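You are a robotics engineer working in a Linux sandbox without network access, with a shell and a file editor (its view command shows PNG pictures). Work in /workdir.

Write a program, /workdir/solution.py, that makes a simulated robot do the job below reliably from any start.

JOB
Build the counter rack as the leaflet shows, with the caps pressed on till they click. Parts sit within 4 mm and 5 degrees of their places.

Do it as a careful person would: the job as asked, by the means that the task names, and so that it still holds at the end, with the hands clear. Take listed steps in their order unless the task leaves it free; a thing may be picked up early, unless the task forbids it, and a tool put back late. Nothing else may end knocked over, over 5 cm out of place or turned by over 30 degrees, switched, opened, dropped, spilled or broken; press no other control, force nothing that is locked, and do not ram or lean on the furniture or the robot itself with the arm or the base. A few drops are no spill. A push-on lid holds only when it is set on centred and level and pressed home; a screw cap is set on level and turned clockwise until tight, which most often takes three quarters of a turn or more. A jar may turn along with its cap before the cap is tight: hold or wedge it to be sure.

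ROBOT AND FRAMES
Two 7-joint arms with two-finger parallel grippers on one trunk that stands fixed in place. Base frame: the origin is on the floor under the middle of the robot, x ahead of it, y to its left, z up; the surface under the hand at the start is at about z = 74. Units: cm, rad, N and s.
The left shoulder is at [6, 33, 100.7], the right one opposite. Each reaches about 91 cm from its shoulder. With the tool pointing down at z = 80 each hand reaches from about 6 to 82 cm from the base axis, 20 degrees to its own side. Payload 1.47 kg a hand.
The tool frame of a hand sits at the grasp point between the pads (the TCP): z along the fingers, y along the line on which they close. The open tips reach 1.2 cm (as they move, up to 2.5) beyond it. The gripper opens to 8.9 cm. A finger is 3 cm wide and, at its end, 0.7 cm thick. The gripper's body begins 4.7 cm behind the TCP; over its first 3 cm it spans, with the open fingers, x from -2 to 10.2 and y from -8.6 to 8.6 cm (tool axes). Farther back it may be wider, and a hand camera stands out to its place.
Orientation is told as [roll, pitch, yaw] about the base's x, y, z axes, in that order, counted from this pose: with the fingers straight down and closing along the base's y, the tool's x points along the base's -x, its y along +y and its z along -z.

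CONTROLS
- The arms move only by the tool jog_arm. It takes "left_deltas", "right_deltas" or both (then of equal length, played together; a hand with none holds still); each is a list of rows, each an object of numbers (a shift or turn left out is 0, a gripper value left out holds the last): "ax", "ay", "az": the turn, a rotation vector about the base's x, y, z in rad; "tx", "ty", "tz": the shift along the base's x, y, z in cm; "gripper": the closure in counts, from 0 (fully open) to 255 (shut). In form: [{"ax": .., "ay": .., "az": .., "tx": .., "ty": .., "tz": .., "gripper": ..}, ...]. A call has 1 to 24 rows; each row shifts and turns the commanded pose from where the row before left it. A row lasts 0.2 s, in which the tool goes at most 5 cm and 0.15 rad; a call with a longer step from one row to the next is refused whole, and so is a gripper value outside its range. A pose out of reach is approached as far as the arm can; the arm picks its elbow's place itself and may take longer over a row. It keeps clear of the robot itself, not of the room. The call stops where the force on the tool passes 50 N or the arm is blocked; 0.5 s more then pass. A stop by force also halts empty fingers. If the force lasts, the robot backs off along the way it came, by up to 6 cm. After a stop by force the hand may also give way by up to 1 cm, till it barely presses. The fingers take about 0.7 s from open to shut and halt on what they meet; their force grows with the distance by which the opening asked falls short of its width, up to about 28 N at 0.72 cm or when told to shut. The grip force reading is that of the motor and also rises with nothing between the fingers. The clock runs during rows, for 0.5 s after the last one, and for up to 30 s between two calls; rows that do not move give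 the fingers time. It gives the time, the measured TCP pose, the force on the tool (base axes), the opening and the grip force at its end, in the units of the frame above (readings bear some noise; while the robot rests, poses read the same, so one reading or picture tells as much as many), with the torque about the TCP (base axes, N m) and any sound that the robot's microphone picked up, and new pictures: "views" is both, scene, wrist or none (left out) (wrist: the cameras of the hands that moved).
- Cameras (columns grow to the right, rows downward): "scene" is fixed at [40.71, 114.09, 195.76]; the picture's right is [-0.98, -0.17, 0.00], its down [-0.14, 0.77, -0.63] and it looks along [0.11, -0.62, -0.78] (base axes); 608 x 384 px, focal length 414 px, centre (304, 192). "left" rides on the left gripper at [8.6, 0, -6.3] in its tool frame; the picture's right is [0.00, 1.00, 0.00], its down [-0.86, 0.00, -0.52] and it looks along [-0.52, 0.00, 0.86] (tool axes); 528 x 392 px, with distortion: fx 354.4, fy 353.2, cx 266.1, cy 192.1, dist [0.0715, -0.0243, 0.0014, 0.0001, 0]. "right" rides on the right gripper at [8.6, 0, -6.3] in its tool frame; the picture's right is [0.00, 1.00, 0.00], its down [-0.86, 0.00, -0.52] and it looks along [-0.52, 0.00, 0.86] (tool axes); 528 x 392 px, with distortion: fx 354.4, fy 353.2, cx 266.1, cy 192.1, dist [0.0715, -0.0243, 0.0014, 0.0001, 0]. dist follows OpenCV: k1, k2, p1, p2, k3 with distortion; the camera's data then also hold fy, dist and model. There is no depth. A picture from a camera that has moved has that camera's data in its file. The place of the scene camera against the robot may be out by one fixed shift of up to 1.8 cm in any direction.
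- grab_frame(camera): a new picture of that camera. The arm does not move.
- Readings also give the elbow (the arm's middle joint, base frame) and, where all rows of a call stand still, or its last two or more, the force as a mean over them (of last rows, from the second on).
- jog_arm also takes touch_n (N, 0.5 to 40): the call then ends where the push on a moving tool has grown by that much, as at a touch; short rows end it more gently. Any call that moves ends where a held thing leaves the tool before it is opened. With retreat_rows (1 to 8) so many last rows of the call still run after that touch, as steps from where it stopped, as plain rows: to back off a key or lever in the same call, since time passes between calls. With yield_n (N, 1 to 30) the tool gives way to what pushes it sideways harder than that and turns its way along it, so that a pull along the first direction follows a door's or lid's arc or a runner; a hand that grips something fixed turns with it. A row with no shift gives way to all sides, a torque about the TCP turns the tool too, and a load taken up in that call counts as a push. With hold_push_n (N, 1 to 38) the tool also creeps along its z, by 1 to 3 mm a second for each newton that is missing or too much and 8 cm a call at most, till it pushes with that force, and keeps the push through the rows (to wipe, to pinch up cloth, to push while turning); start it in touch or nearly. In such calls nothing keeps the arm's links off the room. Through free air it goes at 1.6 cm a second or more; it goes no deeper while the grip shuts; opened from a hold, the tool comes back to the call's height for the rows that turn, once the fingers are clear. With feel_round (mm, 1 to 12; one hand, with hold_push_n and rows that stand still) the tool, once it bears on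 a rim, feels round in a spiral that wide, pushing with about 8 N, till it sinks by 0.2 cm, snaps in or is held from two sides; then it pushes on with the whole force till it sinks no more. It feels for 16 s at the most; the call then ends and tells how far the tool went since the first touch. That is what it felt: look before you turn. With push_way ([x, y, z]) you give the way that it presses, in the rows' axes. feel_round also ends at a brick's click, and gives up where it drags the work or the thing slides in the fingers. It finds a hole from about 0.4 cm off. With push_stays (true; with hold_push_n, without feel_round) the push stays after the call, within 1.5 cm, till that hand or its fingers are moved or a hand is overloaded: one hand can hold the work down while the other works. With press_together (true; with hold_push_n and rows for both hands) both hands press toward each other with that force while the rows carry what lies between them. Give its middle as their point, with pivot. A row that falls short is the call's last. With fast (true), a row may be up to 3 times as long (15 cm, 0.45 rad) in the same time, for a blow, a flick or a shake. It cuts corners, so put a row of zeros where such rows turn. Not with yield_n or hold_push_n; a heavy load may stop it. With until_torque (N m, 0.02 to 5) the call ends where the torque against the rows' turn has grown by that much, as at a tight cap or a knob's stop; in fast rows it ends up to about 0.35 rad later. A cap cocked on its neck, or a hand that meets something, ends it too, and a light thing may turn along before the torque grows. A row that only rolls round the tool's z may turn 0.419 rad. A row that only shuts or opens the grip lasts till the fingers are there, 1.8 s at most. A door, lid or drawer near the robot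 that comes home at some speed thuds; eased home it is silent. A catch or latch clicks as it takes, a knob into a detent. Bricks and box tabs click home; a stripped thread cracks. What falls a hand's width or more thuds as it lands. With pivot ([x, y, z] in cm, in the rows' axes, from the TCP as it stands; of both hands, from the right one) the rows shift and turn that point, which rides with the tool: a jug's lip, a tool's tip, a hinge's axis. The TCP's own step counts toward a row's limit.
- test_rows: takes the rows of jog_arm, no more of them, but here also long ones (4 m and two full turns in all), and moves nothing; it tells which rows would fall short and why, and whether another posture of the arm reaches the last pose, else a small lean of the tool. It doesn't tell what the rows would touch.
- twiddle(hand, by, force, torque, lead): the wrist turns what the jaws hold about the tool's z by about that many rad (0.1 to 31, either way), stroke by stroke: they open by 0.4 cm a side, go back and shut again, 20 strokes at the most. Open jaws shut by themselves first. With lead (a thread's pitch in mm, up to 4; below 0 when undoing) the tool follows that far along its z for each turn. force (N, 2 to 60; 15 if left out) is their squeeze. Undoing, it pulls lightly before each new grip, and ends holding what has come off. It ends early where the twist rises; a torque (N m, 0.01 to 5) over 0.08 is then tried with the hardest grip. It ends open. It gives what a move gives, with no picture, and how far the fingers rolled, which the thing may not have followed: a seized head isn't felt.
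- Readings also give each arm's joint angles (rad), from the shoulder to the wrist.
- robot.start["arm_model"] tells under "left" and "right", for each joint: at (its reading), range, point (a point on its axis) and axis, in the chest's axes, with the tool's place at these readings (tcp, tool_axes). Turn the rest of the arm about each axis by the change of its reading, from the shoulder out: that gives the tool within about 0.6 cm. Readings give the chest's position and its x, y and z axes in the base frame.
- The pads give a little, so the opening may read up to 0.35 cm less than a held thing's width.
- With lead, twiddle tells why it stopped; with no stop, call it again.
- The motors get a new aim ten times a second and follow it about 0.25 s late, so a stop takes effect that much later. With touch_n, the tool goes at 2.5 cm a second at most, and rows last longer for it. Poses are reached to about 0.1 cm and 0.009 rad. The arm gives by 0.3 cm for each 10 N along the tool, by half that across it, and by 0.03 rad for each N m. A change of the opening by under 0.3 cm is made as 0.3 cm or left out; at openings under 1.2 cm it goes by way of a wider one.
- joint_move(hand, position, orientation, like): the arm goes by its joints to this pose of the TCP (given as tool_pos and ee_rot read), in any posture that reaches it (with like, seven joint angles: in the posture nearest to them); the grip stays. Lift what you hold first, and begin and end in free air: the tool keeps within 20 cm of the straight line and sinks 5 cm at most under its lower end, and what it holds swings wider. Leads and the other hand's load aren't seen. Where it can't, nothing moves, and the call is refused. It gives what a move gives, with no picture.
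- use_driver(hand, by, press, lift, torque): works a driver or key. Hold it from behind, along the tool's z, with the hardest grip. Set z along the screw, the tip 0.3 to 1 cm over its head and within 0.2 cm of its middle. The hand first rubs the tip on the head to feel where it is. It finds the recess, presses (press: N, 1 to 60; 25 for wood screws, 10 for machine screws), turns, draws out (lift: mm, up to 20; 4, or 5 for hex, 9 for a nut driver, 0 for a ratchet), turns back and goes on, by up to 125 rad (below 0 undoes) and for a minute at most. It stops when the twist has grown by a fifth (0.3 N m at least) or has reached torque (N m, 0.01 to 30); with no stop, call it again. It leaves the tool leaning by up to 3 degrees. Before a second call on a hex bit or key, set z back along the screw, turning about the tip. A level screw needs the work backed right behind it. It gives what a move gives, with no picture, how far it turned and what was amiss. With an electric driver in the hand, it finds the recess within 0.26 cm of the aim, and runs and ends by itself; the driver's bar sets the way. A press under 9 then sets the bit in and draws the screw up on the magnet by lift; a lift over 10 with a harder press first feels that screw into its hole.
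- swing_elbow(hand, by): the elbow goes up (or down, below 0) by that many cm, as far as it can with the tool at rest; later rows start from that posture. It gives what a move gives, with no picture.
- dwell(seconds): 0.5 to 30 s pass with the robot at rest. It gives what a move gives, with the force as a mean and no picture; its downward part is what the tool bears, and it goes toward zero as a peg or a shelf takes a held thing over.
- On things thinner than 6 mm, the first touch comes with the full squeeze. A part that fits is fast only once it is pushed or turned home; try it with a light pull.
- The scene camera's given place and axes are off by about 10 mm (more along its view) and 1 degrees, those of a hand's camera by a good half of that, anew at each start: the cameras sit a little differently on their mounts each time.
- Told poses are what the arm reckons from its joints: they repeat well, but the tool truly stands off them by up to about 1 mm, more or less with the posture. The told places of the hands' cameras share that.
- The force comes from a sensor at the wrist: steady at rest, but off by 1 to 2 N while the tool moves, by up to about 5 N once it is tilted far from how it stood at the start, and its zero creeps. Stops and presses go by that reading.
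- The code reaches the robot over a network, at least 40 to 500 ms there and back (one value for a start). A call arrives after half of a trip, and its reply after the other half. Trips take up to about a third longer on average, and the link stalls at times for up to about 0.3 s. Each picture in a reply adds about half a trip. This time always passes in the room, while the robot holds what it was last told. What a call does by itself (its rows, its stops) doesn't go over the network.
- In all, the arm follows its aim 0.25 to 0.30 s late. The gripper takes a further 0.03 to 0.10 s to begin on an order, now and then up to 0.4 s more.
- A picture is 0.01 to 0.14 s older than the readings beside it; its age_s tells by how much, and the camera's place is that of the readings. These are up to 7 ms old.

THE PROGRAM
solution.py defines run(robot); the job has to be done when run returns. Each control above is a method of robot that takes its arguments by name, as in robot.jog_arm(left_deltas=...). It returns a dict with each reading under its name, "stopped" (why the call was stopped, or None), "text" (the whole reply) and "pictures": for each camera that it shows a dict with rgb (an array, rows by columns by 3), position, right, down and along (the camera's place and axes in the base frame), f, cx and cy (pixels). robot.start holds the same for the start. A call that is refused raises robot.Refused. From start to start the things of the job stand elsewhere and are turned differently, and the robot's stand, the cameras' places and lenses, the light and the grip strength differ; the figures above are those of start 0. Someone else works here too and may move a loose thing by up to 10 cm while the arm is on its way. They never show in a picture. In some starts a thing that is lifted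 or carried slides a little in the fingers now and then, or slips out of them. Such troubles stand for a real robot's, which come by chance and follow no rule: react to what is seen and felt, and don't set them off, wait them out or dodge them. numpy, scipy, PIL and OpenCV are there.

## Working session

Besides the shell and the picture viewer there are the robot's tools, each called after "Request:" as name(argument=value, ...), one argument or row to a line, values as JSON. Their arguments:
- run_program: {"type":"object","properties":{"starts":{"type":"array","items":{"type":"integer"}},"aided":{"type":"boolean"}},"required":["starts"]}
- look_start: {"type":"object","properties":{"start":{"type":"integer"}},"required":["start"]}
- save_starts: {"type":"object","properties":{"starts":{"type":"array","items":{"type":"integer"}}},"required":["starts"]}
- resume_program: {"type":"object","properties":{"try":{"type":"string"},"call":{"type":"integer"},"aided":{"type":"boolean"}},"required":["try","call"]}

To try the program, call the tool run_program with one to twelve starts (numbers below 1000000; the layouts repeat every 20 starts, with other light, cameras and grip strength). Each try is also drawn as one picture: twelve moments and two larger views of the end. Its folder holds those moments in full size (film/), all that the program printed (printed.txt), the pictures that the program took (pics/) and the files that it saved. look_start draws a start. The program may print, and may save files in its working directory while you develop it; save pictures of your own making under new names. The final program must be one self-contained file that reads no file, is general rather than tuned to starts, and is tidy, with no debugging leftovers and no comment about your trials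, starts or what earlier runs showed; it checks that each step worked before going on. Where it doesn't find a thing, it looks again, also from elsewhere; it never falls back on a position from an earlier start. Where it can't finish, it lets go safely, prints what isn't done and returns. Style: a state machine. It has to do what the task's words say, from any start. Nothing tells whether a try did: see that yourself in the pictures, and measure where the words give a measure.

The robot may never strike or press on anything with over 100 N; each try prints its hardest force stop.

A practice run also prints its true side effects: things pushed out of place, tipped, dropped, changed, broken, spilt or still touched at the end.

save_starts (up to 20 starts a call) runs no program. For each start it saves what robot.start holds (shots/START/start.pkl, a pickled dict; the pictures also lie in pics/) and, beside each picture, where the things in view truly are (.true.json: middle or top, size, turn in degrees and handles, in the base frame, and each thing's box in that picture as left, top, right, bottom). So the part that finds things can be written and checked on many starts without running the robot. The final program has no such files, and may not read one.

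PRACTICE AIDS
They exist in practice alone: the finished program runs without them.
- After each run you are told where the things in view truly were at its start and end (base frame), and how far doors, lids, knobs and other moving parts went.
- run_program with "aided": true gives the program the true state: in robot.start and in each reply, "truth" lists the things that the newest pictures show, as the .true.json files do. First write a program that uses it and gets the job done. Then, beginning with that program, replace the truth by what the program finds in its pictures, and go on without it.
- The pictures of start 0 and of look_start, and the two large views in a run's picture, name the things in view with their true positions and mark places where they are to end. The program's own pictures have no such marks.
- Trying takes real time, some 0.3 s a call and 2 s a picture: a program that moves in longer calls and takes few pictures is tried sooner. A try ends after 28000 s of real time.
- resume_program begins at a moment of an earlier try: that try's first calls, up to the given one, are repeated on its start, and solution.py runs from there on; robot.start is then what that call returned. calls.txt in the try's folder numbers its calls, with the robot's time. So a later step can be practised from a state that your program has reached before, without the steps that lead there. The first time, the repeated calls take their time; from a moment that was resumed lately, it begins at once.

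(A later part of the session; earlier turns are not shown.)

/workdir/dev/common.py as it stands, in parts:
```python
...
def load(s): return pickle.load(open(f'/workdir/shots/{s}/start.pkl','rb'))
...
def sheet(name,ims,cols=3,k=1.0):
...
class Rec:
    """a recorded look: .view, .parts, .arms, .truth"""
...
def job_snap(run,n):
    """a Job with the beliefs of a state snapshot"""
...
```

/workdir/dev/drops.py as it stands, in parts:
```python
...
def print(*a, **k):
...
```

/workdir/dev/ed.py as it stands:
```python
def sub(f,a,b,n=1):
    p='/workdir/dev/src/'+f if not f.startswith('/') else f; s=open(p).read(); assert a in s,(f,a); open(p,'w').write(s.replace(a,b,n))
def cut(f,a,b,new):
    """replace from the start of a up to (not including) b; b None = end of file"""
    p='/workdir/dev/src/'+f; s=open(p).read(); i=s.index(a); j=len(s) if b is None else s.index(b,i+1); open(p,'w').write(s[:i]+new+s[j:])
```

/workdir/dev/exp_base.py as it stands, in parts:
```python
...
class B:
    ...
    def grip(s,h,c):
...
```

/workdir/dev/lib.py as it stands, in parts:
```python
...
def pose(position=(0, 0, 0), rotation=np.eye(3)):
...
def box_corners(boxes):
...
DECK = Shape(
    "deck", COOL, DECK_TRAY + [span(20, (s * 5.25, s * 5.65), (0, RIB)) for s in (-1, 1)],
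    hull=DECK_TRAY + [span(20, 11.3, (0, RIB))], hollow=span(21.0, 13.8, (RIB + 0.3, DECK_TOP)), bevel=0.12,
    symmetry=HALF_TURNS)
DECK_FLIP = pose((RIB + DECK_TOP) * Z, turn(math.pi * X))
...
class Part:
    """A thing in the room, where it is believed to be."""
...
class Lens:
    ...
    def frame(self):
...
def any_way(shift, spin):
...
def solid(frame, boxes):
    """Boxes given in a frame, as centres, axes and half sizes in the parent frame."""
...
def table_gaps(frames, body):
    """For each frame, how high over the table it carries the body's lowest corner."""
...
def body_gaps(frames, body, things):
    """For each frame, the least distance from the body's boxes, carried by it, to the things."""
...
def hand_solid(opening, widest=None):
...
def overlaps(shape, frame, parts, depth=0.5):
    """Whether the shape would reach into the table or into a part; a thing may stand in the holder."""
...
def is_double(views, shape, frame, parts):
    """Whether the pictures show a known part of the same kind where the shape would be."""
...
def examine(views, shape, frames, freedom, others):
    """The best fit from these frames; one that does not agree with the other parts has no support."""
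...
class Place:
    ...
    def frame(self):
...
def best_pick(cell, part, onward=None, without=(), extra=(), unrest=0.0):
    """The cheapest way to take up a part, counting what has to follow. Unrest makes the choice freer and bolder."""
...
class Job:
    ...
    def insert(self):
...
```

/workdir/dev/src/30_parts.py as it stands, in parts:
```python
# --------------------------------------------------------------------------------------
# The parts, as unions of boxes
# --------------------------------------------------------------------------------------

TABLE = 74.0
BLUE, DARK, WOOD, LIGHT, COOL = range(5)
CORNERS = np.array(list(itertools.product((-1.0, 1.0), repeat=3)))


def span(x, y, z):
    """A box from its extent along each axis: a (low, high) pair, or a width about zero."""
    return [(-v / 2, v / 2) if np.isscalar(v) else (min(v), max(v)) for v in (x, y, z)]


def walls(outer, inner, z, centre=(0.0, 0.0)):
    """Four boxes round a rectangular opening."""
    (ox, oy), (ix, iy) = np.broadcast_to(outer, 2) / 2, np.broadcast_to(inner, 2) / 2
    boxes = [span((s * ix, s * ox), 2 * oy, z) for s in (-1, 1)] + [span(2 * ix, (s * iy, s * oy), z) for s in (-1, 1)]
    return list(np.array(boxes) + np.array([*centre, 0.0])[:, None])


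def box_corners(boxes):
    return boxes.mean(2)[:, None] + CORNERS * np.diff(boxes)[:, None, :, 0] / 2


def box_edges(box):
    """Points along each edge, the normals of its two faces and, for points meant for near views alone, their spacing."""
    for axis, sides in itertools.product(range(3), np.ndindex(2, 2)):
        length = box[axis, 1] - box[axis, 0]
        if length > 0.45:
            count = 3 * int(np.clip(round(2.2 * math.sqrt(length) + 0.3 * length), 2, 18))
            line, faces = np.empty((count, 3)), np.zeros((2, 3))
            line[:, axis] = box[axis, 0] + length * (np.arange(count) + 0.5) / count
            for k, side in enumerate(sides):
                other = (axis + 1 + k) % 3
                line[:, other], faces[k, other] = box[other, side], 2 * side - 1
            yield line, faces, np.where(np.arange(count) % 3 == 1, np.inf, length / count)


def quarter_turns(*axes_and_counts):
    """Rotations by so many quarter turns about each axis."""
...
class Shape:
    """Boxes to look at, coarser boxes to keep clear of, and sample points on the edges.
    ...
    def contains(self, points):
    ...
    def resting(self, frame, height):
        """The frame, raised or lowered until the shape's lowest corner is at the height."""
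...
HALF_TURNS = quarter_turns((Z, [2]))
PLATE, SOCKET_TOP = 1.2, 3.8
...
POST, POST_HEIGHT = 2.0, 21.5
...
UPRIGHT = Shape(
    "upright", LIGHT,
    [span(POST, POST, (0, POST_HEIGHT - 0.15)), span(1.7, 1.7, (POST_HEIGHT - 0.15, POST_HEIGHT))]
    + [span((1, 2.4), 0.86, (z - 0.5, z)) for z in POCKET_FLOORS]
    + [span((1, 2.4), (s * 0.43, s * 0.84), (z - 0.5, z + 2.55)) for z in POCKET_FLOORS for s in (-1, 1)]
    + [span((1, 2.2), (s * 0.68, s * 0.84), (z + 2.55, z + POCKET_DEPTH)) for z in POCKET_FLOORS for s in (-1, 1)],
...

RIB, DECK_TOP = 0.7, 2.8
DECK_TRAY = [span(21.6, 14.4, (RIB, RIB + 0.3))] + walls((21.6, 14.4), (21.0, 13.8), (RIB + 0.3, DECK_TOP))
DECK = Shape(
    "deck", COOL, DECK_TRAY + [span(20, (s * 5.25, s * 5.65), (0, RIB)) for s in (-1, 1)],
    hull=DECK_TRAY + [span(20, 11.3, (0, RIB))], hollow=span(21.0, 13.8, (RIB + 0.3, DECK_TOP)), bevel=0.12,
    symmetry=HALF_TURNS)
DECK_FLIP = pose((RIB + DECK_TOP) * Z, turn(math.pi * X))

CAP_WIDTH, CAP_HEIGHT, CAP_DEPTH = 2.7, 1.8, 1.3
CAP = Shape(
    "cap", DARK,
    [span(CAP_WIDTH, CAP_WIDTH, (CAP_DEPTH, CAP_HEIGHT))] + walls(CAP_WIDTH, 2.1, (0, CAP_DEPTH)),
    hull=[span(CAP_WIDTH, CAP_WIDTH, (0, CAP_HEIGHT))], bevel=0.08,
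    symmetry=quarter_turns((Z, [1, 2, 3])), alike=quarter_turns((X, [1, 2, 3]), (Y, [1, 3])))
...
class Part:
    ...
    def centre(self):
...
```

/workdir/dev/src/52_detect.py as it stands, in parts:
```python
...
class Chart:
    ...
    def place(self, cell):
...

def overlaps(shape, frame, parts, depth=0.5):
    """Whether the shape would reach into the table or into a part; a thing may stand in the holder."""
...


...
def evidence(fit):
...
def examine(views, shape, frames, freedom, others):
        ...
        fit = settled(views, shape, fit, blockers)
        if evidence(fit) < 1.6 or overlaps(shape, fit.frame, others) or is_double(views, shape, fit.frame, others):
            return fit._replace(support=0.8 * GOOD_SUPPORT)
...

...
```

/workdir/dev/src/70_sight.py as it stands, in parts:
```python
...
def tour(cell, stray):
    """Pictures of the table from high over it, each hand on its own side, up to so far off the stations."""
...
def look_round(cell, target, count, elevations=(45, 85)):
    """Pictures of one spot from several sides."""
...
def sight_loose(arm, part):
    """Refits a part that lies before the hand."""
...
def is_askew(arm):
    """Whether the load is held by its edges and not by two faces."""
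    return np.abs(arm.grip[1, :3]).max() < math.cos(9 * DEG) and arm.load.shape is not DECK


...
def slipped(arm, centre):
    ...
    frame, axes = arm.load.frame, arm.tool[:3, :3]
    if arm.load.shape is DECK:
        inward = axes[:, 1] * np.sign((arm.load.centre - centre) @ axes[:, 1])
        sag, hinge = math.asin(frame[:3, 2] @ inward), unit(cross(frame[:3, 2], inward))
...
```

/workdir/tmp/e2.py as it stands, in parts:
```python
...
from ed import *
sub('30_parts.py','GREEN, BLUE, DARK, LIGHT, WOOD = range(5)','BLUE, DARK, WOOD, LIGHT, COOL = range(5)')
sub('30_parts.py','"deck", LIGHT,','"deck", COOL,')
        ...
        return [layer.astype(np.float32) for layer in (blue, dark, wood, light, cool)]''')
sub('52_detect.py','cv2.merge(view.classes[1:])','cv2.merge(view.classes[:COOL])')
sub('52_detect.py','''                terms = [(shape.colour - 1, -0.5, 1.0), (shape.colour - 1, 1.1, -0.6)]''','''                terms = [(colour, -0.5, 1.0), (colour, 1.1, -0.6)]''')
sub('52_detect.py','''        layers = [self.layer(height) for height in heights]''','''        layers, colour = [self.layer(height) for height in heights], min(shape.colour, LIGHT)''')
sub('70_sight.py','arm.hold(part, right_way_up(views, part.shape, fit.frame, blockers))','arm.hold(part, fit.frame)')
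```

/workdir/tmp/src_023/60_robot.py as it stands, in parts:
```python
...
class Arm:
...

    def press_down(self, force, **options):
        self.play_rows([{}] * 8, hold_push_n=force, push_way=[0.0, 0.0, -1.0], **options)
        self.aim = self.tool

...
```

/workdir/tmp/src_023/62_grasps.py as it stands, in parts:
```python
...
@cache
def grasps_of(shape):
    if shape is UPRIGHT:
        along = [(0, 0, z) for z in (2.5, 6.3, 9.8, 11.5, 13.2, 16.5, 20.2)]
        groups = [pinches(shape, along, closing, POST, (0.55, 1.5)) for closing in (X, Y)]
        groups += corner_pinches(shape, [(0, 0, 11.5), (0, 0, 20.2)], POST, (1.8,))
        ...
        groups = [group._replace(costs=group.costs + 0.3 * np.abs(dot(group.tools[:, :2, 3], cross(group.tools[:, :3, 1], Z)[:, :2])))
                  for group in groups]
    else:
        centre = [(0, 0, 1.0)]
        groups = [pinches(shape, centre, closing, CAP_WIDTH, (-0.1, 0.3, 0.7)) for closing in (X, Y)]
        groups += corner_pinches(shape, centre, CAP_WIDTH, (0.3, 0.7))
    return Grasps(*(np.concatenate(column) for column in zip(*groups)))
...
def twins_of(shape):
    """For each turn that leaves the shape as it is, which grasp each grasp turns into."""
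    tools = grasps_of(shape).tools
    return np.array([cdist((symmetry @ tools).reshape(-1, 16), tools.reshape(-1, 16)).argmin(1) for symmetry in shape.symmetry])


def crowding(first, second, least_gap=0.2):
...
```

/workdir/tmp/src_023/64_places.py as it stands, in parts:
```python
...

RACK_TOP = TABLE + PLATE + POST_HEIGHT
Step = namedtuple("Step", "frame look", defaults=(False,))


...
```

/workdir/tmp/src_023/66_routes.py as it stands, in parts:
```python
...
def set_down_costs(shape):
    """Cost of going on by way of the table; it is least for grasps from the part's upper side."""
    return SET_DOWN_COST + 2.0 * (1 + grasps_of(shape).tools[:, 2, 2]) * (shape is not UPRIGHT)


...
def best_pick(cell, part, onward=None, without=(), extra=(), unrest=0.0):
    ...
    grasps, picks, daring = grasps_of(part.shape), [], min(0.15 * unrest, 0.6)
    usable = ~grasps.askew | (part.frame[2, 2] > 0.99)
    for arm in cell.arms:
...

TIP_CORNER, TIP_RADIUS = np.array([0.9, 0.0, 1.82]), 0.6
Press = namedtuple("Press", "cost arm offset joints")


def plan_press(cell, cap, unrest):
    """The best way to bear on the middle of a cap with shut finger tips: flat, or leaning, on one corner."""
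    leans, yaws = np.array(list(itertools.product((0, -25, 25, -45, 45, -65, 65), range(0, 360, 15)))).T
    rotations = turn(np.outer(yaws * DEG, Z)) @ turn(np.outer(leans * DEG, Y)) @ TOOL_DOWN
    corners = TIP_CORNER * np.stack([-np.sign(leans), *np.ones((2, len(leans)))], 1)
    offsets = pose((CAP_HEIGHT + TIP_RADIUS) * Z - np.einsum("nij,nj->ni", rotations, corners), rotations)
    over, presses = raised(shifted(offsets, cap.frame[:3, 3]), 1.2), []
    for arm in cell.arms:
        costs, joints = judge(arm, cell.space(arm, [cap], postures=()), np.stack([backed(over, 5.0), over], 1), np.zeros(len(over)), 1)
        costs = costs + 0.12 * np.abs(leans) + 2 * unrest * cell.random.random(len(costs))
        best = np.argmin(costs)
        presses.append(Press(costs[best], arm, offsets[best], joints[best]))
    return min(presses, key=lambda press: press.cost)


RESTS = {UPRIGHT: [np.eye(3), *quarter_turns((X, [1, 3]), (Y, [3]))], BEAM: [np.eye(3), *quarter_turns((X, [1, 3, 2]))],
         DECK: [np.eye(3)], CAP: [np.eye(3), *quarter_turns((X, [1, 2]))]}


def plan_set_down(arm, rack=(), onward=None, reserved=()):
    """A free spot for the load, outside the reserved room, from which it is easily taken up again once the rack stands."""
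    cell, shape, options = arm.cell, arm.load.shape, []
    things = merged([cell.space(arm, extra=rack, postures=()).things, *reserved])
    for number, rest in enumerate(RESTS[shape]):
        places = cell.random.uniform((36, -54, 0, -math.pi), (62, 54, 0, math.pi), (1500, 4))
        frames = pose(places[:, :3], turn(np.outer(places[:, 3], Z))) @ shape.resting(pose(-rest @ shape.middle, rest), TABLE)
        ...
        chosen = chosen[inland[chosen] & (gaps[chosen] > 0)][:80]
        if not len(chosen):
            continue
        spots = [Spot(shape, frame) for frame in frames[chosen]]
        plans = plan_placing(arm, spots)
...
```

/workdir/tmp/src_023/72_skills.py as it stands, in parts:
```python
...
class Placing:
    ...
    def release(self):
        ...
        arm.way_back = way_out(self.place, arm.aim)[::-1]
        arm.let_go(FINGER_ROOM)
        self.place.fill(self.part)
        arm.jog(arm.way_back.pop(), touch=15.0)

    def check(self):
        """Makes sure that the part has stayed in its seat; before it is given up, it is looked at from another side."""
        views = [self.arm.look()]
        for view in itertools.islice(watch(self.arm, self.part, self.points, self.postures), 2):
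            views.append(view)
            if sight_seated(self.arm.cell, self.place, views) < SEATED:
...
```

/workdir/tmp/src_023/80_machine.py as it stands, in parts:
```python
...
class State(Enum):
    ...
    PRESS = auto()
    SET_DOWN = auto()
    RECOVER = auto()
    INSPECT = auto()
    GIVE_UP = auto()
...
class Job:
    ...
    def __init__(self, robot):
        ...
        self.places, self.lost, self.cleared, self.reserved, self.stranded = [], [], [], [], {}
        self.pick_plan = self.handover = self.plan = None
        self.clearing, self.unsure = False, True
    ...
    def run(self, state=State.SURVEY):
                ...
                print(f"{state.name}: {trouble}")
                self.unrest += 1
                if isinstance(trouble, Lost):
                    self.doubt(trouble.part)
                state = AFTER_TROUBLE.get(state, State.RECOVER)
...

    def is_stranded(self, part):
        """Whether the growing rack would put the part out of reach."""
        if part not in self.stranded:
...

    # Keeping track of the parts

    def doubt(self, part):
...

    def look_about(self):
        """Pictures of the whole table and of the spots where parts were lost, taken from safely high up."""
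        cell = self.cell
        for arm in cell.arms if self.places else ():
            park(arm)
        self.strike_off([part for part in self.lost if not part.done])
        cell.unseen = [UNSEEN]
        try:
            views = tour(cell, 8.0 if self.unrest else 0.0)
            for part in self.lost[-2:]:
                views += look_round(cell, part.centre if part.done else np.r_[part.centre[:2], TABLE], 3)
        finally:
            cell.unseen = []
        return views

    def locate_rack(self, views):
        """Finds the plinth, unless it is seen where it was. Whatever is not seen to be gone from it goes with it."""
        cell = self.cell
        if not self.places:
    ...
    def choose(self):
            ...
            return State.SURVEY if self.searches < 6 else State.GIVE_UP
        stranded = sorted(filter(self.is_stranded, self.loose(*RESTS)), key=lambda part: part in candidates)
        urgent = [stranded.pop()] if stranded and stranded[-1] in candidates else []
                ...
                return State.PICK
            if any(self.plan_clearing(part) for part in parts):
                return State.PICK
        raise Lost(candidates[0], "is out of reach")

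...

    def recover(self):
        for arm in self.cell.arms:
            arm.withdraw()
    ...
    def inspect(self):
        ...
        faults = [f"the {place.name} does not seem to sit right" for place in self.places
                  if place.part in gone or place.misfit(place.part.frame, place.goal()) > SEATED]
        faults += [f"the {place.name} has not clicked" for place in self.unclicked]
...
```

```bash
cd /workdir; export OMP_NUM_THREADS=1 OPENBLAS_NUM_THREADS=1; cat > tmp/q3.py <<'E'
import sys,os,time,glob; sys.path.insert(0,'/workdir/dev')
from common import *; import lib as L; from lib import *
np.set_printoptions(precision=2,suppress=True,linewidth=200)
run,a,b='023_start9',709,744
ns=sorted(int(f[:-4]) for f in os.listdir(f'runs/{run}/rec')); nxt=[n for n in ns if n>b][0]; ns=[n for n in ns if a<n<=b]
cams={}; V=[Rec(run,n,cams).view for n in ns]; known=Rec(run,ns[-1]).parts; p=Rec(run,nxt).parts[-1]
print(p.centre,[ (q.shape.name,q.centre) for q in known if q.shape is DECK])
print(overlaps(DECK,p.frame,known,.9),overlaps(DECK,p.frame,known),is_double(V,DECK,p.frame,known))
f=examine(V,DECK,[p.frame],any_way(.4,.04),known); print(f)
print([(q.shape.name,body_gaps(f.frame[None],solid(pose(),DECK.boxes),solid(q.frame,q.shape.boxes))) for q in known if q.done])
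E
python3 tmp/q3.py
```

```text
[65.79 -5.38 82.24] [('deck', array([79.8 , 38.41, 75.4 ]))]
False False False
Fit(frame=array([[-0.02, -0.65, -0.76, 66.83],
       [-1.  ,  0.07, -0.03, -5.32],
       [ 0.07,  0.76, -0.65, 83.19],
       [ 0.  ,  0.  ,  0.  ,  1.  ]]), support=0.256, count=np.float64(714.2), detail=np.float64(0.28779956899441017))
[('plinth', array([-0.02])), ('beam', array([2.51])), ('beam', array([2.01])), ('upright', array([0.47])), ('upright', array([4.])), ('upright', array([4.])), ('upright', array([-0.51]))]
```

```bash
cd /workdir; export OMP_NUM_THREADS=1 OPENBLAS_NUM_THREADS=1; cat dev/src/10_geometry.py | grep -A3 -E "^def (heading|shifted|turned|between|pose|turn)\(" | grep -v '^--' | cut -c1-150; cat > tmp/e.py <<'E'
import sys; sys.path.insert(0,'/workdir/dev')
from ed import *
sub('52_detect.py','''        if evidence(fit) < 1.6 or overlaps(shape, fit.frame, others) or is_double(views, shape, fit.frame, others):''',
'''        sunk_in = overlaps(shape, fit.frame, others, 0.9 if shape is DECK else 0.5)
        if evidence(fit) < 1.6 or sunk_in or is_double(views, shape, fit.frame, others):''')
sub('52_detect.py','def overlaps(shape, frame, parts, depth=0.5):','def overlaps(shape, frame, parts, depth):')
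cut('30_parts.py','RIB, DECK_TOP = 0.7, 2.8','DECK_FLIP =','''RIB, DECK_TOP = 0.7, 2.8
DECK = Shape(
    "deck", COOL,
    [span(21.6, 14.4, (RIB, RIB + 0.3))] + walls((21.6, 14.4), (21.0, 13.8), (RIB + 0.3, DECK_TOP))
    + [span(20, (s * 5.25, s * 5.65), (0, RIB)) for s in (-1, 1)],
    hollow=span(21.0, 13.8, (RIB + 0.3, DECK_TOP)), bevel=0.12, symmetry=HALF_TURNS)
''')
# grasps
sub('62_grasps.py','''                  for group in groups]
    else:''','''                  for group in groups]
        for side, (x, y) in ((0, (0, -7.2)), (90, (10.8, 0)), (180, (0, 7.2)), (270, (-10.8, 0))):
            edge = [(x + step * (not x), y + step * (not y), (RIB + DECK_TOP) / 2) for step in (-3, 0, 3)]
            groups.append(pinches(shape, edge, Z, DECK_TOP - RIB, (0.7, 1.2), 4.0, True, range(side - 45, side + 46, 15)))
    else:''')
sub('62_grasps.py','''@cache
def grasps_of(shape):
''','''@cache
def grasps_of(shape):
    """All grasps on a shape. Those that are askew serve only to set it down elsewhere."""
''')
sub('66_routes.py','usable = ~grasps.askew | (part.frame[2, 2] > 0.99)','usable = ~grasps.askew | (part.frame[2, 2] > 0.99) | (part.shape is DECK)')
sub('66_routes.py','''    return SET_DOWN_COST + 2.0 * (1 + grasps_of(shape).tools[:, 2, 2]) * (shape is not UPRIGHT)
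''','''    tools = grasps_of(shape).tools
    underneath = (shape is DECK) & (table_gaps(raised(tools, TABLE), hand_solid(1.5)) < LEAST_GAP)
    return SET_DOWN_COST + 2.0 * (1 + tools[:, 2, 2]) * (shape is not UPRIGHT) + 6.0 * underneath
''')
sub('70_sight.py','''    """Whether the load is held by its edges and not by two faces."""
    return np.abs(arm.grip[1, :3]).max() < math.cos(9 * DEG) and arm.load.shape is not DECK
''','''    """Whether the load is held by its edges and not by two faces; a deck, whether by its whole height and not by a wall."""
    return arm.opening > 1.5 if arm.load.shape is DECK else np.abs(arm.grip[1, :3]).max() < math.cos(9 * DEG)
''')
sub('70_sight.py','''    if arm.load.shape is DECK:
        inward''','''    if arm.load.shape is DECK and not is_askew(arm):
        inward''')
# pressing and nudging
cut('66_routes.py','TIP_CORNER, TIP_RADIUS =','RESTS = {','''TIP_CORNER, TIP_RADIUS = np.array([0.9, 0.0, 1.82]), 0.6
Press = namedtuple("Press", "cost arm offset joints")


def finger_tip_poses():
    """Tool poses that bear on the origin with shut finger tips, flat or leaning on one corner, and their costs."""
    leans, yaws = np.array(list(itertools.product((0, -25, 25, -45, 45, -65, 65), range(0, 360, 15)))).T
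    rotations = turn(np.outer(yaws * DEG, Z)) @ turn(np.outer(leans * DEG, Y)) @ TOOL_DOWN
    corners = TIP_CORNER * np.stack([-np.sign(leans), *np.ones((2, len(leans)))], 1)
    return pose(TIP_RADIUS * Z - np.einsum("nij,nj->ni", rotations, corners), rotations), 0.12 * np.abs(leans)


def plan_press(cell, cap, unrest):
    """The best way to bear on the middle of a cap."""
    tips, lean_costs = finger_tip_poses()
    offsets, presses = raised(tips, CAP_HEIGHT), []
    over = raised(shifted(offsets, cap.frame[:3, 3]), 1.2)
    for arm in cell.arms:
        costs, joints = judge(arm, cell.space(arm, [cap], postures=()), np.stack([backed(over, 5.0), over], 1), np.zeros(len(over)), 1)
        costs = costs + lean_costs + 2 * unrest * cell.random.random(len(costs))
        best = np.argmin(costs)
        presses.append(Press(costs[best], arm, offsets[best], joints[best]))
    return min(presses, key=lambda press: press.cost)


''')
sub('66_routes.py','''         DECK: [np.eye(3)], CAP: [np.eye(3), *quarter_turns((X, [1, 2]))]}
''','''         DECK: [np.eye(3), *quarter_turns((X, [0.25, -0.25, 0.5, -0.5]), (Y, [0.25, -0.25, 0.5, -0.5]))],
         CAP: [np.eye(3), *quarter_turns((X, [1, 2]))]}
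''')
sub('66_routes.py','''    """A free spot for the load, outside the reserved room, from which it is easily taken up again once the rack stands."""
''','''    """A free spot for the load, outside the reserved room, from which it is easily taken up again once the rack stands.

    A deck that cannot be laid flat is set down aslant, on one edge.
    """
''')
sub('66_routes.py','''        if not len(chosen):
            continue
''','''        if not len(chosen) or shape is DECK and any(np.isfinite(option[0]) for option in options):
            continue
''')
sub('72_skills.py','''    def check(self):
        sight_loose(self.arm, self.part)
''','''    def check(self):
        if not self.part.level:
            raise Lost(self.part, "has been set down aslant")
        sight_loose(self.arm, self.part)
''')
open('/workdir/dev/src/74_nudges.py','w').write('''# --------------------------------------------------------------------------------------
# Nudging a part that cannot be taken up as it lies
# --------------------------------------------------------------------------------------

Nudge = namedtuple("Nudge", "cost skill arm part path joints")
DRAG_FORCE, RIB_WIDTH, RIB_OPENING = 7.0, 0.4, 3.0


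def best_nudge(cell, skill, part, paths, width, costs):
    """The cheapest arm and path of the hand; each path begins with the hover and the touch."""
    nudges = []
    for arm in cell.arms:
        reach = judge(arm, cell.space(arm, [part], postures=()), paths, np.full(len(paths), width), 1)
        best = np.argmin(reach.costs + costs)
        nudges.append(Nudge(reach.costs[best] + costs[best], skill, arm, part, paths[best], reach.joints[best]))
    return min(nudges, key=lambda nudge: nudge.cost)


def top_points(part):
    """Points on the part's upper side, over its middle and toward its ends."""
    shape = part.shape
    length = np.diff(shape.bounds).max() * np.eye(3)[np.argmax(np.diff(shape.bounds))]
    lines = apply(part.frame, shape.middle + np.outer((0, -0.25, 0.25), length))[:, None] + np.outer(np.arange(13, -3, -0.1), Z)
    insides = (shape.contains(apply(inverse(part.frame), line)) for line in lines)
    return [line[inside.argmax()] for line, inside in zip(lines, insides) if inside.any()]


def useful_shifts(cell, part, rack, unrest):
    """Free level shifts of the part with their costs, least for those that bring it nearer and into the open."""
    shifts = np.concatenate([distance * heading(np.arange(0, 360, 15) * DEG) for distance in (4.0, 8.0, 14.0, 20.0)])
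    body, things = solid(pose(), part.shape.hull), cell.space(cell.arms[0], [part], postures=()).things
    on_the_way = np.min([body_gaps(shifted(part.frame, share * shifts), body, things) for share in np.linspace(0.1, 1, 10)], 0)
    free = on_the_way > min(body_gaps(part.frame[None], body, things)[0], 0.0) - 0.3
    ends, shoulders = part.centre + shifts, np.array([arm.kinematics.shoulder for arm in cell.arms])
    room = body_gaps(shifted(part.frame, shifts), body, cell.space(cell.arms[0], [part], rack, postures=()).things)
    costs = 0.4 * np.abs(cdist(ends[:, :2], shoulders[:, :2]).min(1) - 50) - room + 0.1 * norm(shifts)
    free &= (ends[:, 0] > 42) & (np.abs(ends[:, 1]) < 58)
    return shifts[free], (costs + 0.3 * unrest * cell.random.random(len(costs)))[free]


def plan_drags(cell, part, rack, unrest):
    """Ways to drag the part along under the finger tips."""
    tips, lean_costs = finger_tip_poses()
    points, (shifts, gains) = top_points(part), useful_shifts(cell, part, rack, unrest)
    tools = np.concatenate([tips[:0], *(shifted(tips, point + 0.3 * Z) for point in points)])
    costs = np.tile(0.5 * lean_costs, len(points)) + 0.3 * np.repeat([norm((point - part.centre)[:2]) for point in points], len(tips))
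    costs[body_gaps(raised(tools, 1.0), hand_solid(0.0), solid(*part.blocker)) < 0.1] = np.inf
    for k in np.argsort(gains) if np.isfinite(costs).any() else ():
        ends = shifted(tools, shifts[k])
        paths = np.stack([backed(raised(tools, 1.0), 5.0), tools, ends, raised(ends, 4.0)], 1)
        yield best_nudge(cell, drag, part, paths, 0.0, costs + gains[k])


def plan_tippings(cell, part):
    """Ways to tip a deck that lies upside down over its long edge, by the rib on the other side."""
    things = cell.space(cell.arms[0], [part], postures=()).things
    for side in (-1, 1):
        inward, edge = side * part.frame[:3, 1], apply(part.frame, np.array([0, -side * 7.2, DECK_TOP]))
        frames = np.array([DECK.resting(turned(part.frame, angle * DEG * cross(inward, Z), edge), edge[2])
                           for angle in (*range(0, 101, 10), 140, 180)])
        if body_gaps(frames[1:], solid(pose(), DECK.hull), things).min() > 0.3:
            ribs = pinches(DECK, [(0, side * 5.45, RIB / 2)], Y, RIB_WIDTH, (0.18, -0.1, -0.35), angles=range(135, 226, 15))
            arcs = frames[:-2] @ ribs.tools[:, None]
            ends = [backed(arcs[:, :1], HOVER), arcs, shifted(arcs[:, -1:], -10.0 * inward)]
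            yield best_nudge(cell, tip_over, part, np.concatenate(ends, 1), RIB_OPENING, ribs.costs - 20.0)


def plan_nudge(cell, part, rack, unrest):
    """The best of the first few nudges that can be done, or None."""
    tippings = plan_tippings(cell, part) if part.shape is DECK and part.frame[2, 2] < -0.9 else ()
    nudges = itertools.islice(itertools.chain(tippings, plan_drags(cell, part, rack, unrest)), 40)
    possible = itertools.islice((nudge for nudge in nudges if np.isfinite(nudge.cost)), 4)
    return min(possible, key=lambda nudge: nudge.cost, default=None)


def drag(arm, part, path):
    """Bears on the part with the shut finger tips and draws it along."""
    _, touch, end, over = path
    arm.set_opening(0.0)
    if not arm.advance(raised(touch, 1.0)) or arm.advance(raised(touch, -1.3)):
        raise Lost(part, "was not felt where it was seen")
    arm.press_down(DRAG_FORCE, difference(touch, end)[0])
    arm.way_back = [raised(arm.aim, over[2, 3] - end[2, 3])]


def tip_over(arm, part, path):
    """Raises the deck by its rib until it leans on the hand, and draws the hand away."""
    in_part = inverse(part.frame) @ path
    arm.set_opening(RIB_OPENING)
    sight_loose(arm, part)
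    _, touch, *arc, away = part.frame @ in_part
    grasp(arm, part, inverse(part.frame) @ touch, RIB_WIDTH)
    arm.way_back = []
    all(arm.jog(tool, touch=12.0) for tool in arc)
    arm.way_back = [shifted(arm.aim, difference(arc[-1], away)[0])]
    arm.let_go(RIB_OPENING)


def carry_out(nudge):
    _, skill, arm, part, path, joints = nudge
    go_to_start(arm, postures_along(arm, joints, path[1:]))
    skill(arm, part, path)
    arm.withdraw()
''')
sub('60_robot.py','''    def press_down(self, force, **options):
        self.play_rows([{}] * 8, hold_push_n=force, push_way=[0.0, 0.0, -1.0], **options)
''','''    def press_down(self, force, shift=0 * X, **options):
        """Bears down with the force, and goes on doing so through a level shift."""
        count = min(math.ceil(2 * norm(shift)), 16)
        rows = [{}] * 8 + [dict(zip(ROW_KEYS, map(float, shift / count))) for _ in range(count)]
        self.play_rows(rows, hold_push_n=force, push_way=[0.0, 0.0, -1.0], **options)
''')
# the state machine
sub('80_machine.py','''    SET_DOWN = auto()
''','''    SET_DOWN = auto()
    NUDGE = auto()
''')
sub('80_machine.py','self.pick_plan = self.handover = self.plan = None','self.pick_plan = self.handover = self.plan = self.nudge_plan = None')
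sub('80_machine.py','''    def is_stranded(self, part):
''','''    def fouls(self, part):
        """Whether a loose part lies where the rack is to stand."""
        return body_gaps(part.frame[None], solid(pose(), part.shape.hull), solid(self.cell.rack[0].frame, RACK_ROOM))[0] < 0

    def is_stranded(self, part):
''')
sub('80_machine.py','''    # Keeping track of the parts
''','''    def plan_nudging(self, part):
        self.nudge_plan = plan_nudge(self.cell, part, self.rack_to_come(CAP), self.unrest)
        return self.nudge_plan is not None

    def free_up(self, parts):
        """The state that will move one of the parts out of its place, if any can."""
        if any(self.plan_clearing(part) for part in parts):
            return State.PICK
        return State.NUDGE if any(self.plan_nudging(part) for part in parts) else None

    # Keeping track of the parts
''')
sub('80_machine.py','''        stranded = sorted(filter(''','''        if state := self.free_up([part for part in self.loose(*RESTS) if self.fouls(part)]):
            return state
        stranded = sorted(filter(''')
sub('80_machine.py','''            if any(self.plan_clearing(part) for part in parts):
                return State.PICK
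        raise Lost(candidates''','''            if state := self.free_up(parts):
                return state
        raise Lost(candidates''')
sub('80_machine.py','''    def recover(self):
''','''    def nudge(self):
        self.doubt(self.nudge_plan.part)
        carry_out(self.nudge_plan)
        return State.SURVEY

    def recover(self):
''')
sub('64_places.py','''RACK_TOP = TABLE + PLATE + POST_HEIGHT
''','''RACK_TOP = TABLE + PLATE + POST_HEIGHT
RACK_ROOM = np.array([span(29, 15, (PLATE, 35))])
''')
cut('80_machine.py','''        for arm in cell.arms if self.places else ():
            park(arm)''','''    def locate_rack(''','''        for arm in cell.arms if self.places else ():
            go_to_best(arm, raised(arm.tool, max(RACK_TOP + 18.0 - arm.tool[2, 3], 0.0))[None])
            park(arm)
        self.strike_off([part for part in self.lost if not part.done])
        spots = [self.landing(part) for part in self.lost[-2:]]
        cell.unseen = [UNSEEN, *(spot[:, None] + np.array([span(30, 30, 18)]) for spot in spots)]
        try:
            views = tour(cell, 8.0 if self.unrest else 0.0)
            for spot in spots:
                views += look_round(cell, spot, 3)
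        finally:
            cell.unseen = []
        return views

''')
sub('80_machine.py','''    def look_about(self):
''','''    def landing(self, part):
        """Where to look for a part that has been lost: where it was, or on whatever is below."""
        over_rack = self.fouls(part) and len(self.cell.rack) > 4
        return part.centre if part.done else np.r_[part.centre[:2], min(part.centre[2], RACK_TOP - 4.0) if over_rack else TABLE]

    def look_about(self):
''')
sub('80_machine.py','''                arm.let_go(FINGER_ROOM)
                arm.withdraw()''','''                arm.way_back = [raised(backed(arm.aim, HOVER), HOVER), backed(arm.aim, HOVER)]
                arm.let_go(3 * FINGER_ROOM)
                arm.withdraw()''')
sub('80_machine.py','place.misfit(place.part.frame, place.goal()) > SEATED]','place.misfit(place.part.frame, place.goal()) > 2 * SEATED]')
E
python3 tmp/e.py; python3 dev/build.py; cat > tmp/q4.py <<'E'
import sys,os,time; sys.path.insert(0,'/workdir/dev')
from common import *; import lib as L; from lib import *
np.set_printoptions(precision=2,suppress=True,linewidth=200)
for arg in sys.argv[1:]:
    run,n=arg.split(':'); ns=sorted(int(f[:-4]) for f in os.listdir(f'runs/{run}/snap')); n=[k for k in ns if k>=int(n)][0]
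    ns=sorted(int(f[:-4]) for f in os.listdir(f'runs/{run}/rec')); 
    j=job_snap(run,n); t=time.time()
    print(run,n,j.place.name,[(p.shape.name[0],p.centre.round(0),j.fouls(p)) for p in j.loose(*RESTS) if p.shape is j.place.shape or j.fouls(p)])
    try: s=j.route() if j.carrier else j.choose()
    except (Lost,Setback) as e: print('  !!',e); continue
    if s is State.NUDGE: p=j.nudge_plan; print('  ',s,p.skill.__name__,p.arm.name,p.part.centre,'cost %.1f'%p.cost,p.path[1][:3,3],p.path[-2][:3,3],'z',p.path[1][:3,2],'%.0fs'%(time.time()-t))
    elif s is State.PICK: p=j.pick_plan; print('  ',s,p.arm.name,p.part.centre,'cost %.1f'%p.cost,p.tool[:3,3],p.tool[:3,2],p.width,j.clearing,'%.0fs'%(time.time()-t))
    else: sp,pl=plan_set_down(j.carrier,j.rack_to_come(DECK)); print('  ',s,sp.rest[:3,3],sp.rest[:3,2],pl.cost,'%.0fs'%(time.time()-t))
E
cat > tmp/q5.py <<'E'
import sys,os,pickle
# states entered right after a survey are overwritten by nothing: list snapshots that follow a stock line
E
(python3 tmp/q4.py 023_start1:446 023_start8:274 023_start13:459 023_start9:796 > tmp/o1.txt 2>&1 &  python3 tmp/q4.py 023_start5:972 023_start4:462 023_start9:744 > tmp/o2.txt 2>&1; wait); cat tmp/o1.txt tmp/o2.txt | sed 's/np.float64//g; s/array//g; s/np\.//g' | cut -c1-210
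```

```text
def turn(vector):
    """Rotation matrix of a rotation vector."""
    return Rotation.from_rotvec(vector).as_matrix()

def pose(position=(0, 0, 0), rotation=np.eye(3)):
    position, rotation = np.asarray(position, float), np.asarray(rotation, float)
    out = np.zeros(np.broadcast_shapes(position.shape[:-1], rotation.shape[:-2]) + (4, 4))
    out[..., :3, :3], out[..., :3, 3], out[..., 3, 3] = rotation, position, 1
def shifted(frame, shift):
    out = frame.copy()
    out[..., :3, 3] += shift
    return out
def turned(frame, vector, centre):
    """The frame after a turn about a point, both given in the base frame."""
    rotation = turn(vector)
    return pose(centre - rotation @ centre, rotation) @ frame
def between(a, b, share):
    shift, spin = difference(a, b)
    return pose(a[:3, 3] + share * shift, turn(share * spin) @ a[:3, :3])

def heading(angle):
    return np.stack([np.cos(angle), np.sin(angle), np.zeros_like(angle, float)], -1)


023_start1 446 near right upright [('u', ([77., -5., 75.]), False_)]
Traceback (most recent call last):
  File "/workdir/tmp/q4.py", line 9, in <module>
    try: s=j.route() if j.carrier else j.choose()
                                       ~~~~~~~~^^
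  File "/workdir/dev/lib.py", line 2883, in choose
    if state := self.free_up(parts):
                ~~~~~~~~~~~~^^^^^^^
  File "/workdir/dev/lib.py", line 2774, in free_up
    return State.NUDGE if any(self.plan_nudging(part) for part in parts) else None
                          ~~~^^^^^^^^^^^^^^^^^^^^^^^^^^^^^^^^^^^^^^^^^^^
  File "/workdir/dev/lib.py", line 2774, in <genexpr>
    return State.NUDGE if any(self.plan_nudging(part) for part in parts) else None
                              ~~~~~~~~~~~~~~~~~^^^^^^
  File "/workdir/dev/lib.py", line 2767, in plan_nudging
    self.nudge_plan = plan_nudge(self.cell, part, self.rack_to_come(CAP), self.unrest)
                      ~~~~~~~~~~^^^^^^^^^^^^^^^^^^^^^^^^^^^^^^^^^^^^^^^^^^^^^^^^^^^^^^
  File "/workdir/dev/lib.py", line 2626, in plan_nudge
    return min(possible, key=lambda nudge: nudge.cost, default=None)
  File "/workdir/dev/lib.py", line 2625, in <genexpr>
    possible = itertools.islice((nudge for nudge in nudges if isfinite(nudge.cost)), 4)
                                                    ^^^^^^
  File "/workdir/dev/lib.py", line 2597, in plan_drags
    points, (shifts, gains) = top_points(part), useful_shifts(cell, part, rack, unrest)
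                                                ~~~~~~~~~~~~~^^^^^^^^^^^^^^^^^^^^^^^^^^
  File "/workdir/dev/lib.py", line 2585, in useful_shifts
    on_the_way = min([body_gaps(shifted(part.frame, share * shifts), body, things) for share in linspace(0.1, 1, 10)], 0)
                                   ~~~~~~~^^^^^^^^^^^^^^^^^^^^^^^^^^^^
  File "/workdir/dev/lib.py", line 81, in shifted
    out[..., :3, 3] += shift
ValueError: non-broadcastable output operand with shape (3,) doesn't match the broadcast shape (96,3)
023_start5 972 upper deck [('d', ([43., -5., 75.]), False_)]
Traceback (most recent call last):
  File "/workdir/tmp/q4.py", line 9, in <module>
    try: s=j.route() if j.carrier else j.choose()
                                       ~~~~~~~~^^
  File "/workdir/dev/lib.py", line 2883, in choose
    if state := self.free_up(parts):
                ~~~~~~~~~~~~^^^^^^^
  File "/workdir/dev/lib.py", line 2774, in free_up
    return State.NUDGE if any(self.plan_nudging(part) for part in parts) else None
                          ~~~^^^^^^^^^^^^^^^^^^^^^^^^^^^^^^^^^^^^^^^^^^^
  File "/workdir/dev/lib.py", line 2774, in <genexpr>
    return State.NUDGE if any(self.plan_nudging(part) for part in parts) else None
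                              ~~~~~~~~~~~~~~~~~^^^^^^
  File "/workdir/dev/lib.py", line 2767, in plan_nudging
    self.nudge_plan = plan_nudge(self.cell, part, self.rack_to_come(CAP), self.unrest)
                      ~~~~~~~~~~^^^^^^^^^^^^^^^^^^^^^^^^^^^^^^^^^^^^^^^^^^^^^^^^^^^^^^
  File "/workdir/dev/lib.py", line 2626, in plan_nudge
    return min(possible, key=lambda nudge: nudge.cost, default=None)
  File "/workdir/dev/lib.py", line 2625, in <genexpr>
    possible = itertools.islice((nudge for nudge in nudges if isfinite(nudge.cost)), 4)
                                                    ^^^^^^
  File "/workdir/dev/lib.py", line 2597, in plan_drags
    points, (shifts, gains) = top_points(part), useful_shifts(cell, part, rack, unrest)
                                                ~~~~~~~~~~~~~^^^^^^^^^^^^^^^^^^^^^^^^^^
  File "/workdir/dev/lib.py", line 2585, in useful_shifts
    on_the_way = min([body_gaps(shifted(part.frame, share * shifts), body, things) for share in linspace(0.1, 1, 10)], 0)
                                   ~~~~~~~^^^^^^^^^^^^^^^^^^^^^^^^^^^^
  File "/workdir/dev/lib.py", line 81, in shifted
    out[..., :3, 3] += shift
ValueError: non-broadcastable output operand with shape (3,) doesn't match the broadcast shape (96,3)
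```

```bash
cd /workdir; export OMP_NUM_THREADS=1 OPENBLAS_NUM_THREADS=1; cat > tmp/e.py <<'E'
import sys; sys.path.insert(0,'/workdir/dev')
from ed import *
sub('10_geometry.py','''    out = frame.copy()
    out[..., :3, 3] += shift
    return out''','''    return pose(frame[..., :3, 3] + shift, frame[..., :3, :3])''')
E
python3 tmp/e.py; python3 dev/build.py; (python3 tmp/q4.py 023_start1:446 023_start8:274 023_start13:459 023_start9:796 > tmp/o1.txt 2>&1 &  python3 tmp/q4.py 023_start5:972 023_start4:462 023_start9:744 > tmp/o2.txt 2>&1; wait); cat tmp/o1.txt tmp/o2.txt | sed 's/np.float64//g; s/array//g; s/np\.//g' | cut -c1-210 | grep -v '~~~\|^^^'
```

```text
023_start1 446 near right upright [('u', ([77., -5., 75.]), False_)]
   State.NUDGE drag right [77.37 -4.7  75.29] cost 14.0 [76.74 -4.53 79.11] [80.21 -2.53 79.11] z [ 0.68 -0.18 -0.71] 4s
023_start8 274 near right upright [('u', ([87., 20., 75.]), False_)]
   State.NUDGE drag left [86.89 20.35 75.  ] cost 12.7 [86.33 20.68 78.72] [84.33 24.14 78.72] z [ 0.61 -0.35 -0.71] 3s
023_start13 459 upper far beam [('b', ([ 64., -35.,  75.]), False_), ('b', ([ 67., -37.,  75.]), False_)]
   State.NUDGE drag right [ 64.06 -35.04  75.1 ] cost 3.7 [ 64.06 -34.99  79.03] [ 56.06 -34.99  79.03] z [ 0.    0.42 -0.91] 7s
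023_start9 796 lower deck [('d', ([80., 38., 75.]), False_)]
   State.SET_DOWN [ 43.41 -41.17  76.16] [ 0.37 -0.11  0.92] 1.933370351014505 2s
023_start5 972 upper deck [('d', ([43., -5., 75.]), False_)]
   State.NUDGE drag right [43.44 -4.69 75.4 ] cost -2.6 [43.44 -4.69 78.72] [44.47 -0.83 78.72] z [ 0.  0. -1.] 4s
023_start4 462 lower deck [('d', ([75., 16., 75.]), False_), ('d', ([ 62., -19.,  83.]), True_)]
   State.PICK right [ 62.49 -19.29  82.81] cost 39.0 [-3.   -8.5   1.75] [0. 1. 0.] 2.0999999999999996 True 0s
023_start9 744 lower deck [('d', ([80., 38., 75.]), False_), ('d', ([66., -5., 82.]), True_)]
   State.PICK left [65.79 -5.38 82.24] cost 33.6 [10.65  3.38  3.85] [-0.   -0.64 -0.77] 0.3 True 0s
```

```bash
cd /workdir; export OMP_NUM_THREADS=1 OPENBLAS_NUM_THREADS=1; cat > tmp/e.py <<'E'
import sys; sys.path.insert(0,'/workdir/dev')
from ed import *
cut('74_nudges.py','def plan_drags(','def drag(','''def plan_drags(cell, part, rack, unrest):
    """Ways to drag the part along under the finger tips, up to the first one after which it can be taken up."""
    tips, lean_costs = finger_tip_poses()
    points, (shifts, shift_costs) = top_points(part), useful_shifts(cell, part, rack, unrest)
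    tools = np.concatenate([tips[:0], *(shifted(tips, point + 0.3 * Z) for point in points)])
    costs = np.tile(0.5 * lean_costs, len(points)) + 0.3 * np.repeat([norm((point - part.centre)[:2]) for point in points], len(tips))
    costs[body_gaps(raised(tools, 1.0), hand_solid(0.0), solid(*part.blocker)) < 0.1] = np.inf
    for k in np.argsort(shift_costs)[:30] if np.isfinite(costs).any() else ():
        ends = shifted(tools, shifts[k])
        paths = np.stack([backed(raised(tools, 1.0), 5.0), tools, ends, raised(ends, 4.0)], 1)
        nudge = best_nudge(cell, drag, part, paths, 0.0, costs + shift_costs[k])
        moved_part = Part(part.shape, shifted(part.frame, shifts[k]))
        if np.isfinite(nudge.cost) and np.isfinite(best_pick(cell, moved_part, None, [part]).cost):
            yield nudge
            return
        yield nudge._replace(cost=nudge.cost + SET_DOWN_COST)


def plan_tippings(cell, part):
    """Ways to raise a deck that lies upside down by one rib, so far that it falls back the right way up."""
    things, bottom = cell.space(cell.arms[0], [part], postures=()).things, apply(part.frame, DECK.corners)[:, 2].min()
    for side, yaw in itertools.product((-1, 1), np.array([0, -45, 45, -90, 90]) * DEG):
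        outward, frames = side * part.frame[:3, 1], []
        for share in np.linspace(0, 1, 11):
            tipped = shifted(turned(part.frame, share * 100 * DEG * cross(outward, Z), part.centre), 7.0 * share * outward)
            frames.append(DECK.resting(turned(tipped, share ** 2 * yaw * Z, part.centre), bottom))
        fallen = turned(part.frame @ DECK_FLIP, yaw * Z, part.centre)
        if body_gaps(np.array([*frames[2:], fallen]), solid(pose(), DECK.hull), things).min() > 0.0:
            ribs = pinches(DECK, [(0, side * 5.45, RIB / 2)], Y, RIB_WIDTH, (0.18, -0.1, -0.35), angles=range(135, 226, 15))
            arcs = np.array(frames) @ ribs.tools[:, None]
            paths = np.concatenate([backed(arcs[:, :1], HOVER), arcs, shifted(arcs[:, -1:], -10.0 * turn(yaw * Z) @ outward)], 1)
            yield best_nudge(cell, tip_over, part, paths, RIB_OPENING, 4 * ribs.costs + abs(yaw))


def plan_nudge(cell, part, rack, unrest):
    """The best nudge, or None."""
    tippings = plan_tippings(cell, part) if part.shape is DECK and part.frame[2, 2] < -0.9 else ()
    for nudges in (tippings, plan_drags(cell, part, rack, unrest)):
        if possible := [nudge for nudge in nudges if np.isfinite(nudge.cost)]:
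            return min(possible, key=lambda nudge: nudge.cost)
    return None


''')
sub('80_machine.py','''        self.doubt(self.nudge_plan.part)
''','''        self.unrest += 1
        self.doubt(self.nudge_plan.part)
''')
E
python3 tmp/e.py; python3 dev/build.py; sed -i "s/'z',p.path\[1\]\[:3,2\],/'z',p.path[1][:3,2],p.path[-2][:3,2],/" tmp/q4.py; (python3 tmp/q4.py 023_start1:446 023_start8:274 > tmp/o1.txt 2>&1 &  python3 tmp/q4.py 023_start5:972 023_start13:459 > tmp/o2.txt 2>&1; wait); cat tmp/o1.txt tmp/o2.txt | sed 's/np.float64//g; s/array//g; s/np\.//g' | cut -c1-210 | grep -v '~~~\|^^^'
```

```text
023_start1 446 near right upright [('u', ([77., -5., 75.]), False_)]
   State.NUDGE drag right [77.37 -4.7  75.29] cost 39.0 [76.74 -4.53 79.11] [80.21 -2.53 79.11] z [ 0.68 -0.18 -0.71] [ 0.68 -0.18 -0.71] 6s
023_start8 274 near right upright [('u', ([87., 20., 75.]), False_)]
   State.NUDGE drag left [86.89 20.35 75.  ] cost 12.9 [86.33 20.68 78.72] [84.26 28.4  78.72] z [ 0.61 -0.35 -0.71] [ 0.61 -0.35 -0.71] 3s
023_start5 972 upper deck [('d', ([43., -5., 75.]), False_)]
   State.NUDGE tip_over right [43.44 -4.69 75.4 ] cost 4.5 [48.9  -4.11 78.92] [46.04 -4.07 85.97] z [-0.   -0.26 -0.97] [ 0.95 -0.27  0.17] 3s
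023_start13 459 upper far beam [('b', ([ 64., -35.,  75.]), False_), ('b', ([ 67., -37.,  75.]), False_)]
   State.NUDGE drag right [ 64.06 -35.04  75.1 ] cost 3.7 [ 64.06 -34.99  79.03] [ 56.06 -34.99  79.03] z [ 0.    0.42 -0.91] [ 0.    0.42 -0.91] 5s
```

```bash
cd /workdir; export OMP_NUM_THREADS=1 OPENBLAS_NUM_THREADS=1; cat > tmp/top.py <<'E'
import sys,os; sys.path.insert(0,'/workdir/dev')
from common import *; import lib as L; from lib import *
def top(parts,k=5,extra=()):
    im=np.full((int(80*k),int(140*k),3),255,np.uint8)
    col={'plinth':(60,60,60),'upright':(200,0,0),'beam':(0,0,220),'deck':(0,160,160),'cap':(0,0,0),'holder':(160,100,0),'leaflet':(150,150,150)}
    px=lambda P:np.stack([(70-P[...,1])*k,(105-P[...,0])*k],-1).astype(np.int32)
    for p in parts:
        for c in apply(p.frame,box_corners(p.shape.hull)): cv2.polylines(im,[cv2.convexHull(px(c))],True,col[p.shape.name],1)
    for a,b in extra: cv2.arrowedLine(im,tuple(map(int,px(a))),tuple(map(int,px(b))),(0,160,0),1)
    for y in (-33,33): cv2.circle(im,tuple(map(int,px(np.array([6,y])))),72*k,(220,220,220),1)
    return im
if __name__=='__main__':
    np.set_printoptions(precision=1,suppress=True,linewidth=200)
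    j=job_snap('023_start1',446); p=j.loose(UPRIGHT)[0]; S,C=useful_shifts(j.cell,p,j.rack_to_come(CAP),0)
    print([(n.cost,n.path[2][:2,3]-n.path[1][:2,3]) for n in plan_drags(j.cell,p,j.rack_to_come(CAP),0) if np.isfinite(n.cost)])
    print([s[:2] for s in S if np.isfinite(best_pick(j.cell,Part(UPRIGHT,shifted(p.frame,s)),None,[p]).cost)])
    j2=job_snap('023_start8',274)
    sheet('a',[top(j.cell.parts,extra=[(p.centre,p.centre+s) for s in S]),top(j2.cell.parts)],2)
E
python3 tmp/top.py | sed 's/np.float64//g; s/array//g' | cut -c1-900
```

```text
[((39.04308679338884), ([ 3.5, -2. ])), ((39.61087853511851), ([ 2.8, -2.8])), ((39.152139597234026), ([ 3.9, -1. ])), ((38.997083508297436), ([3.5, 2. ])), ((40.24889513699601), ([ 2. , -3.5])), ((39.669785027016715), ([4., 0.])), ((39.58915341442666), ([3.9, 1. ])), ((39.44166104447285), ([2.8, 2.8])), ((40.584728122299744), ([4. , 6.9])), ((40.58111522145056), ([ 1. , -3.9])), ((40.74927076120834), ([ 0., -4.])), ((40.076128561917656), ([2. , 3.5])), ((40.9953411977765), ([2.1, 7.7])), ((40.154675027990166), ([1. , 3.9])), ((41.14737582897122), ([0., 8.])), ((47.400769034141234), ([9.9, 9.9])), ((40.3972776448599), ([0., 4.])), ((42.6126376088603), ([5.7, 5.7])), ((45.582755836231605), ([ 5.7, -5.7])), ((43.95982161463583), ([ 6.9, -4. ])), ((45.27321573186914), ([6.9, 4. ]))]
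[]
```

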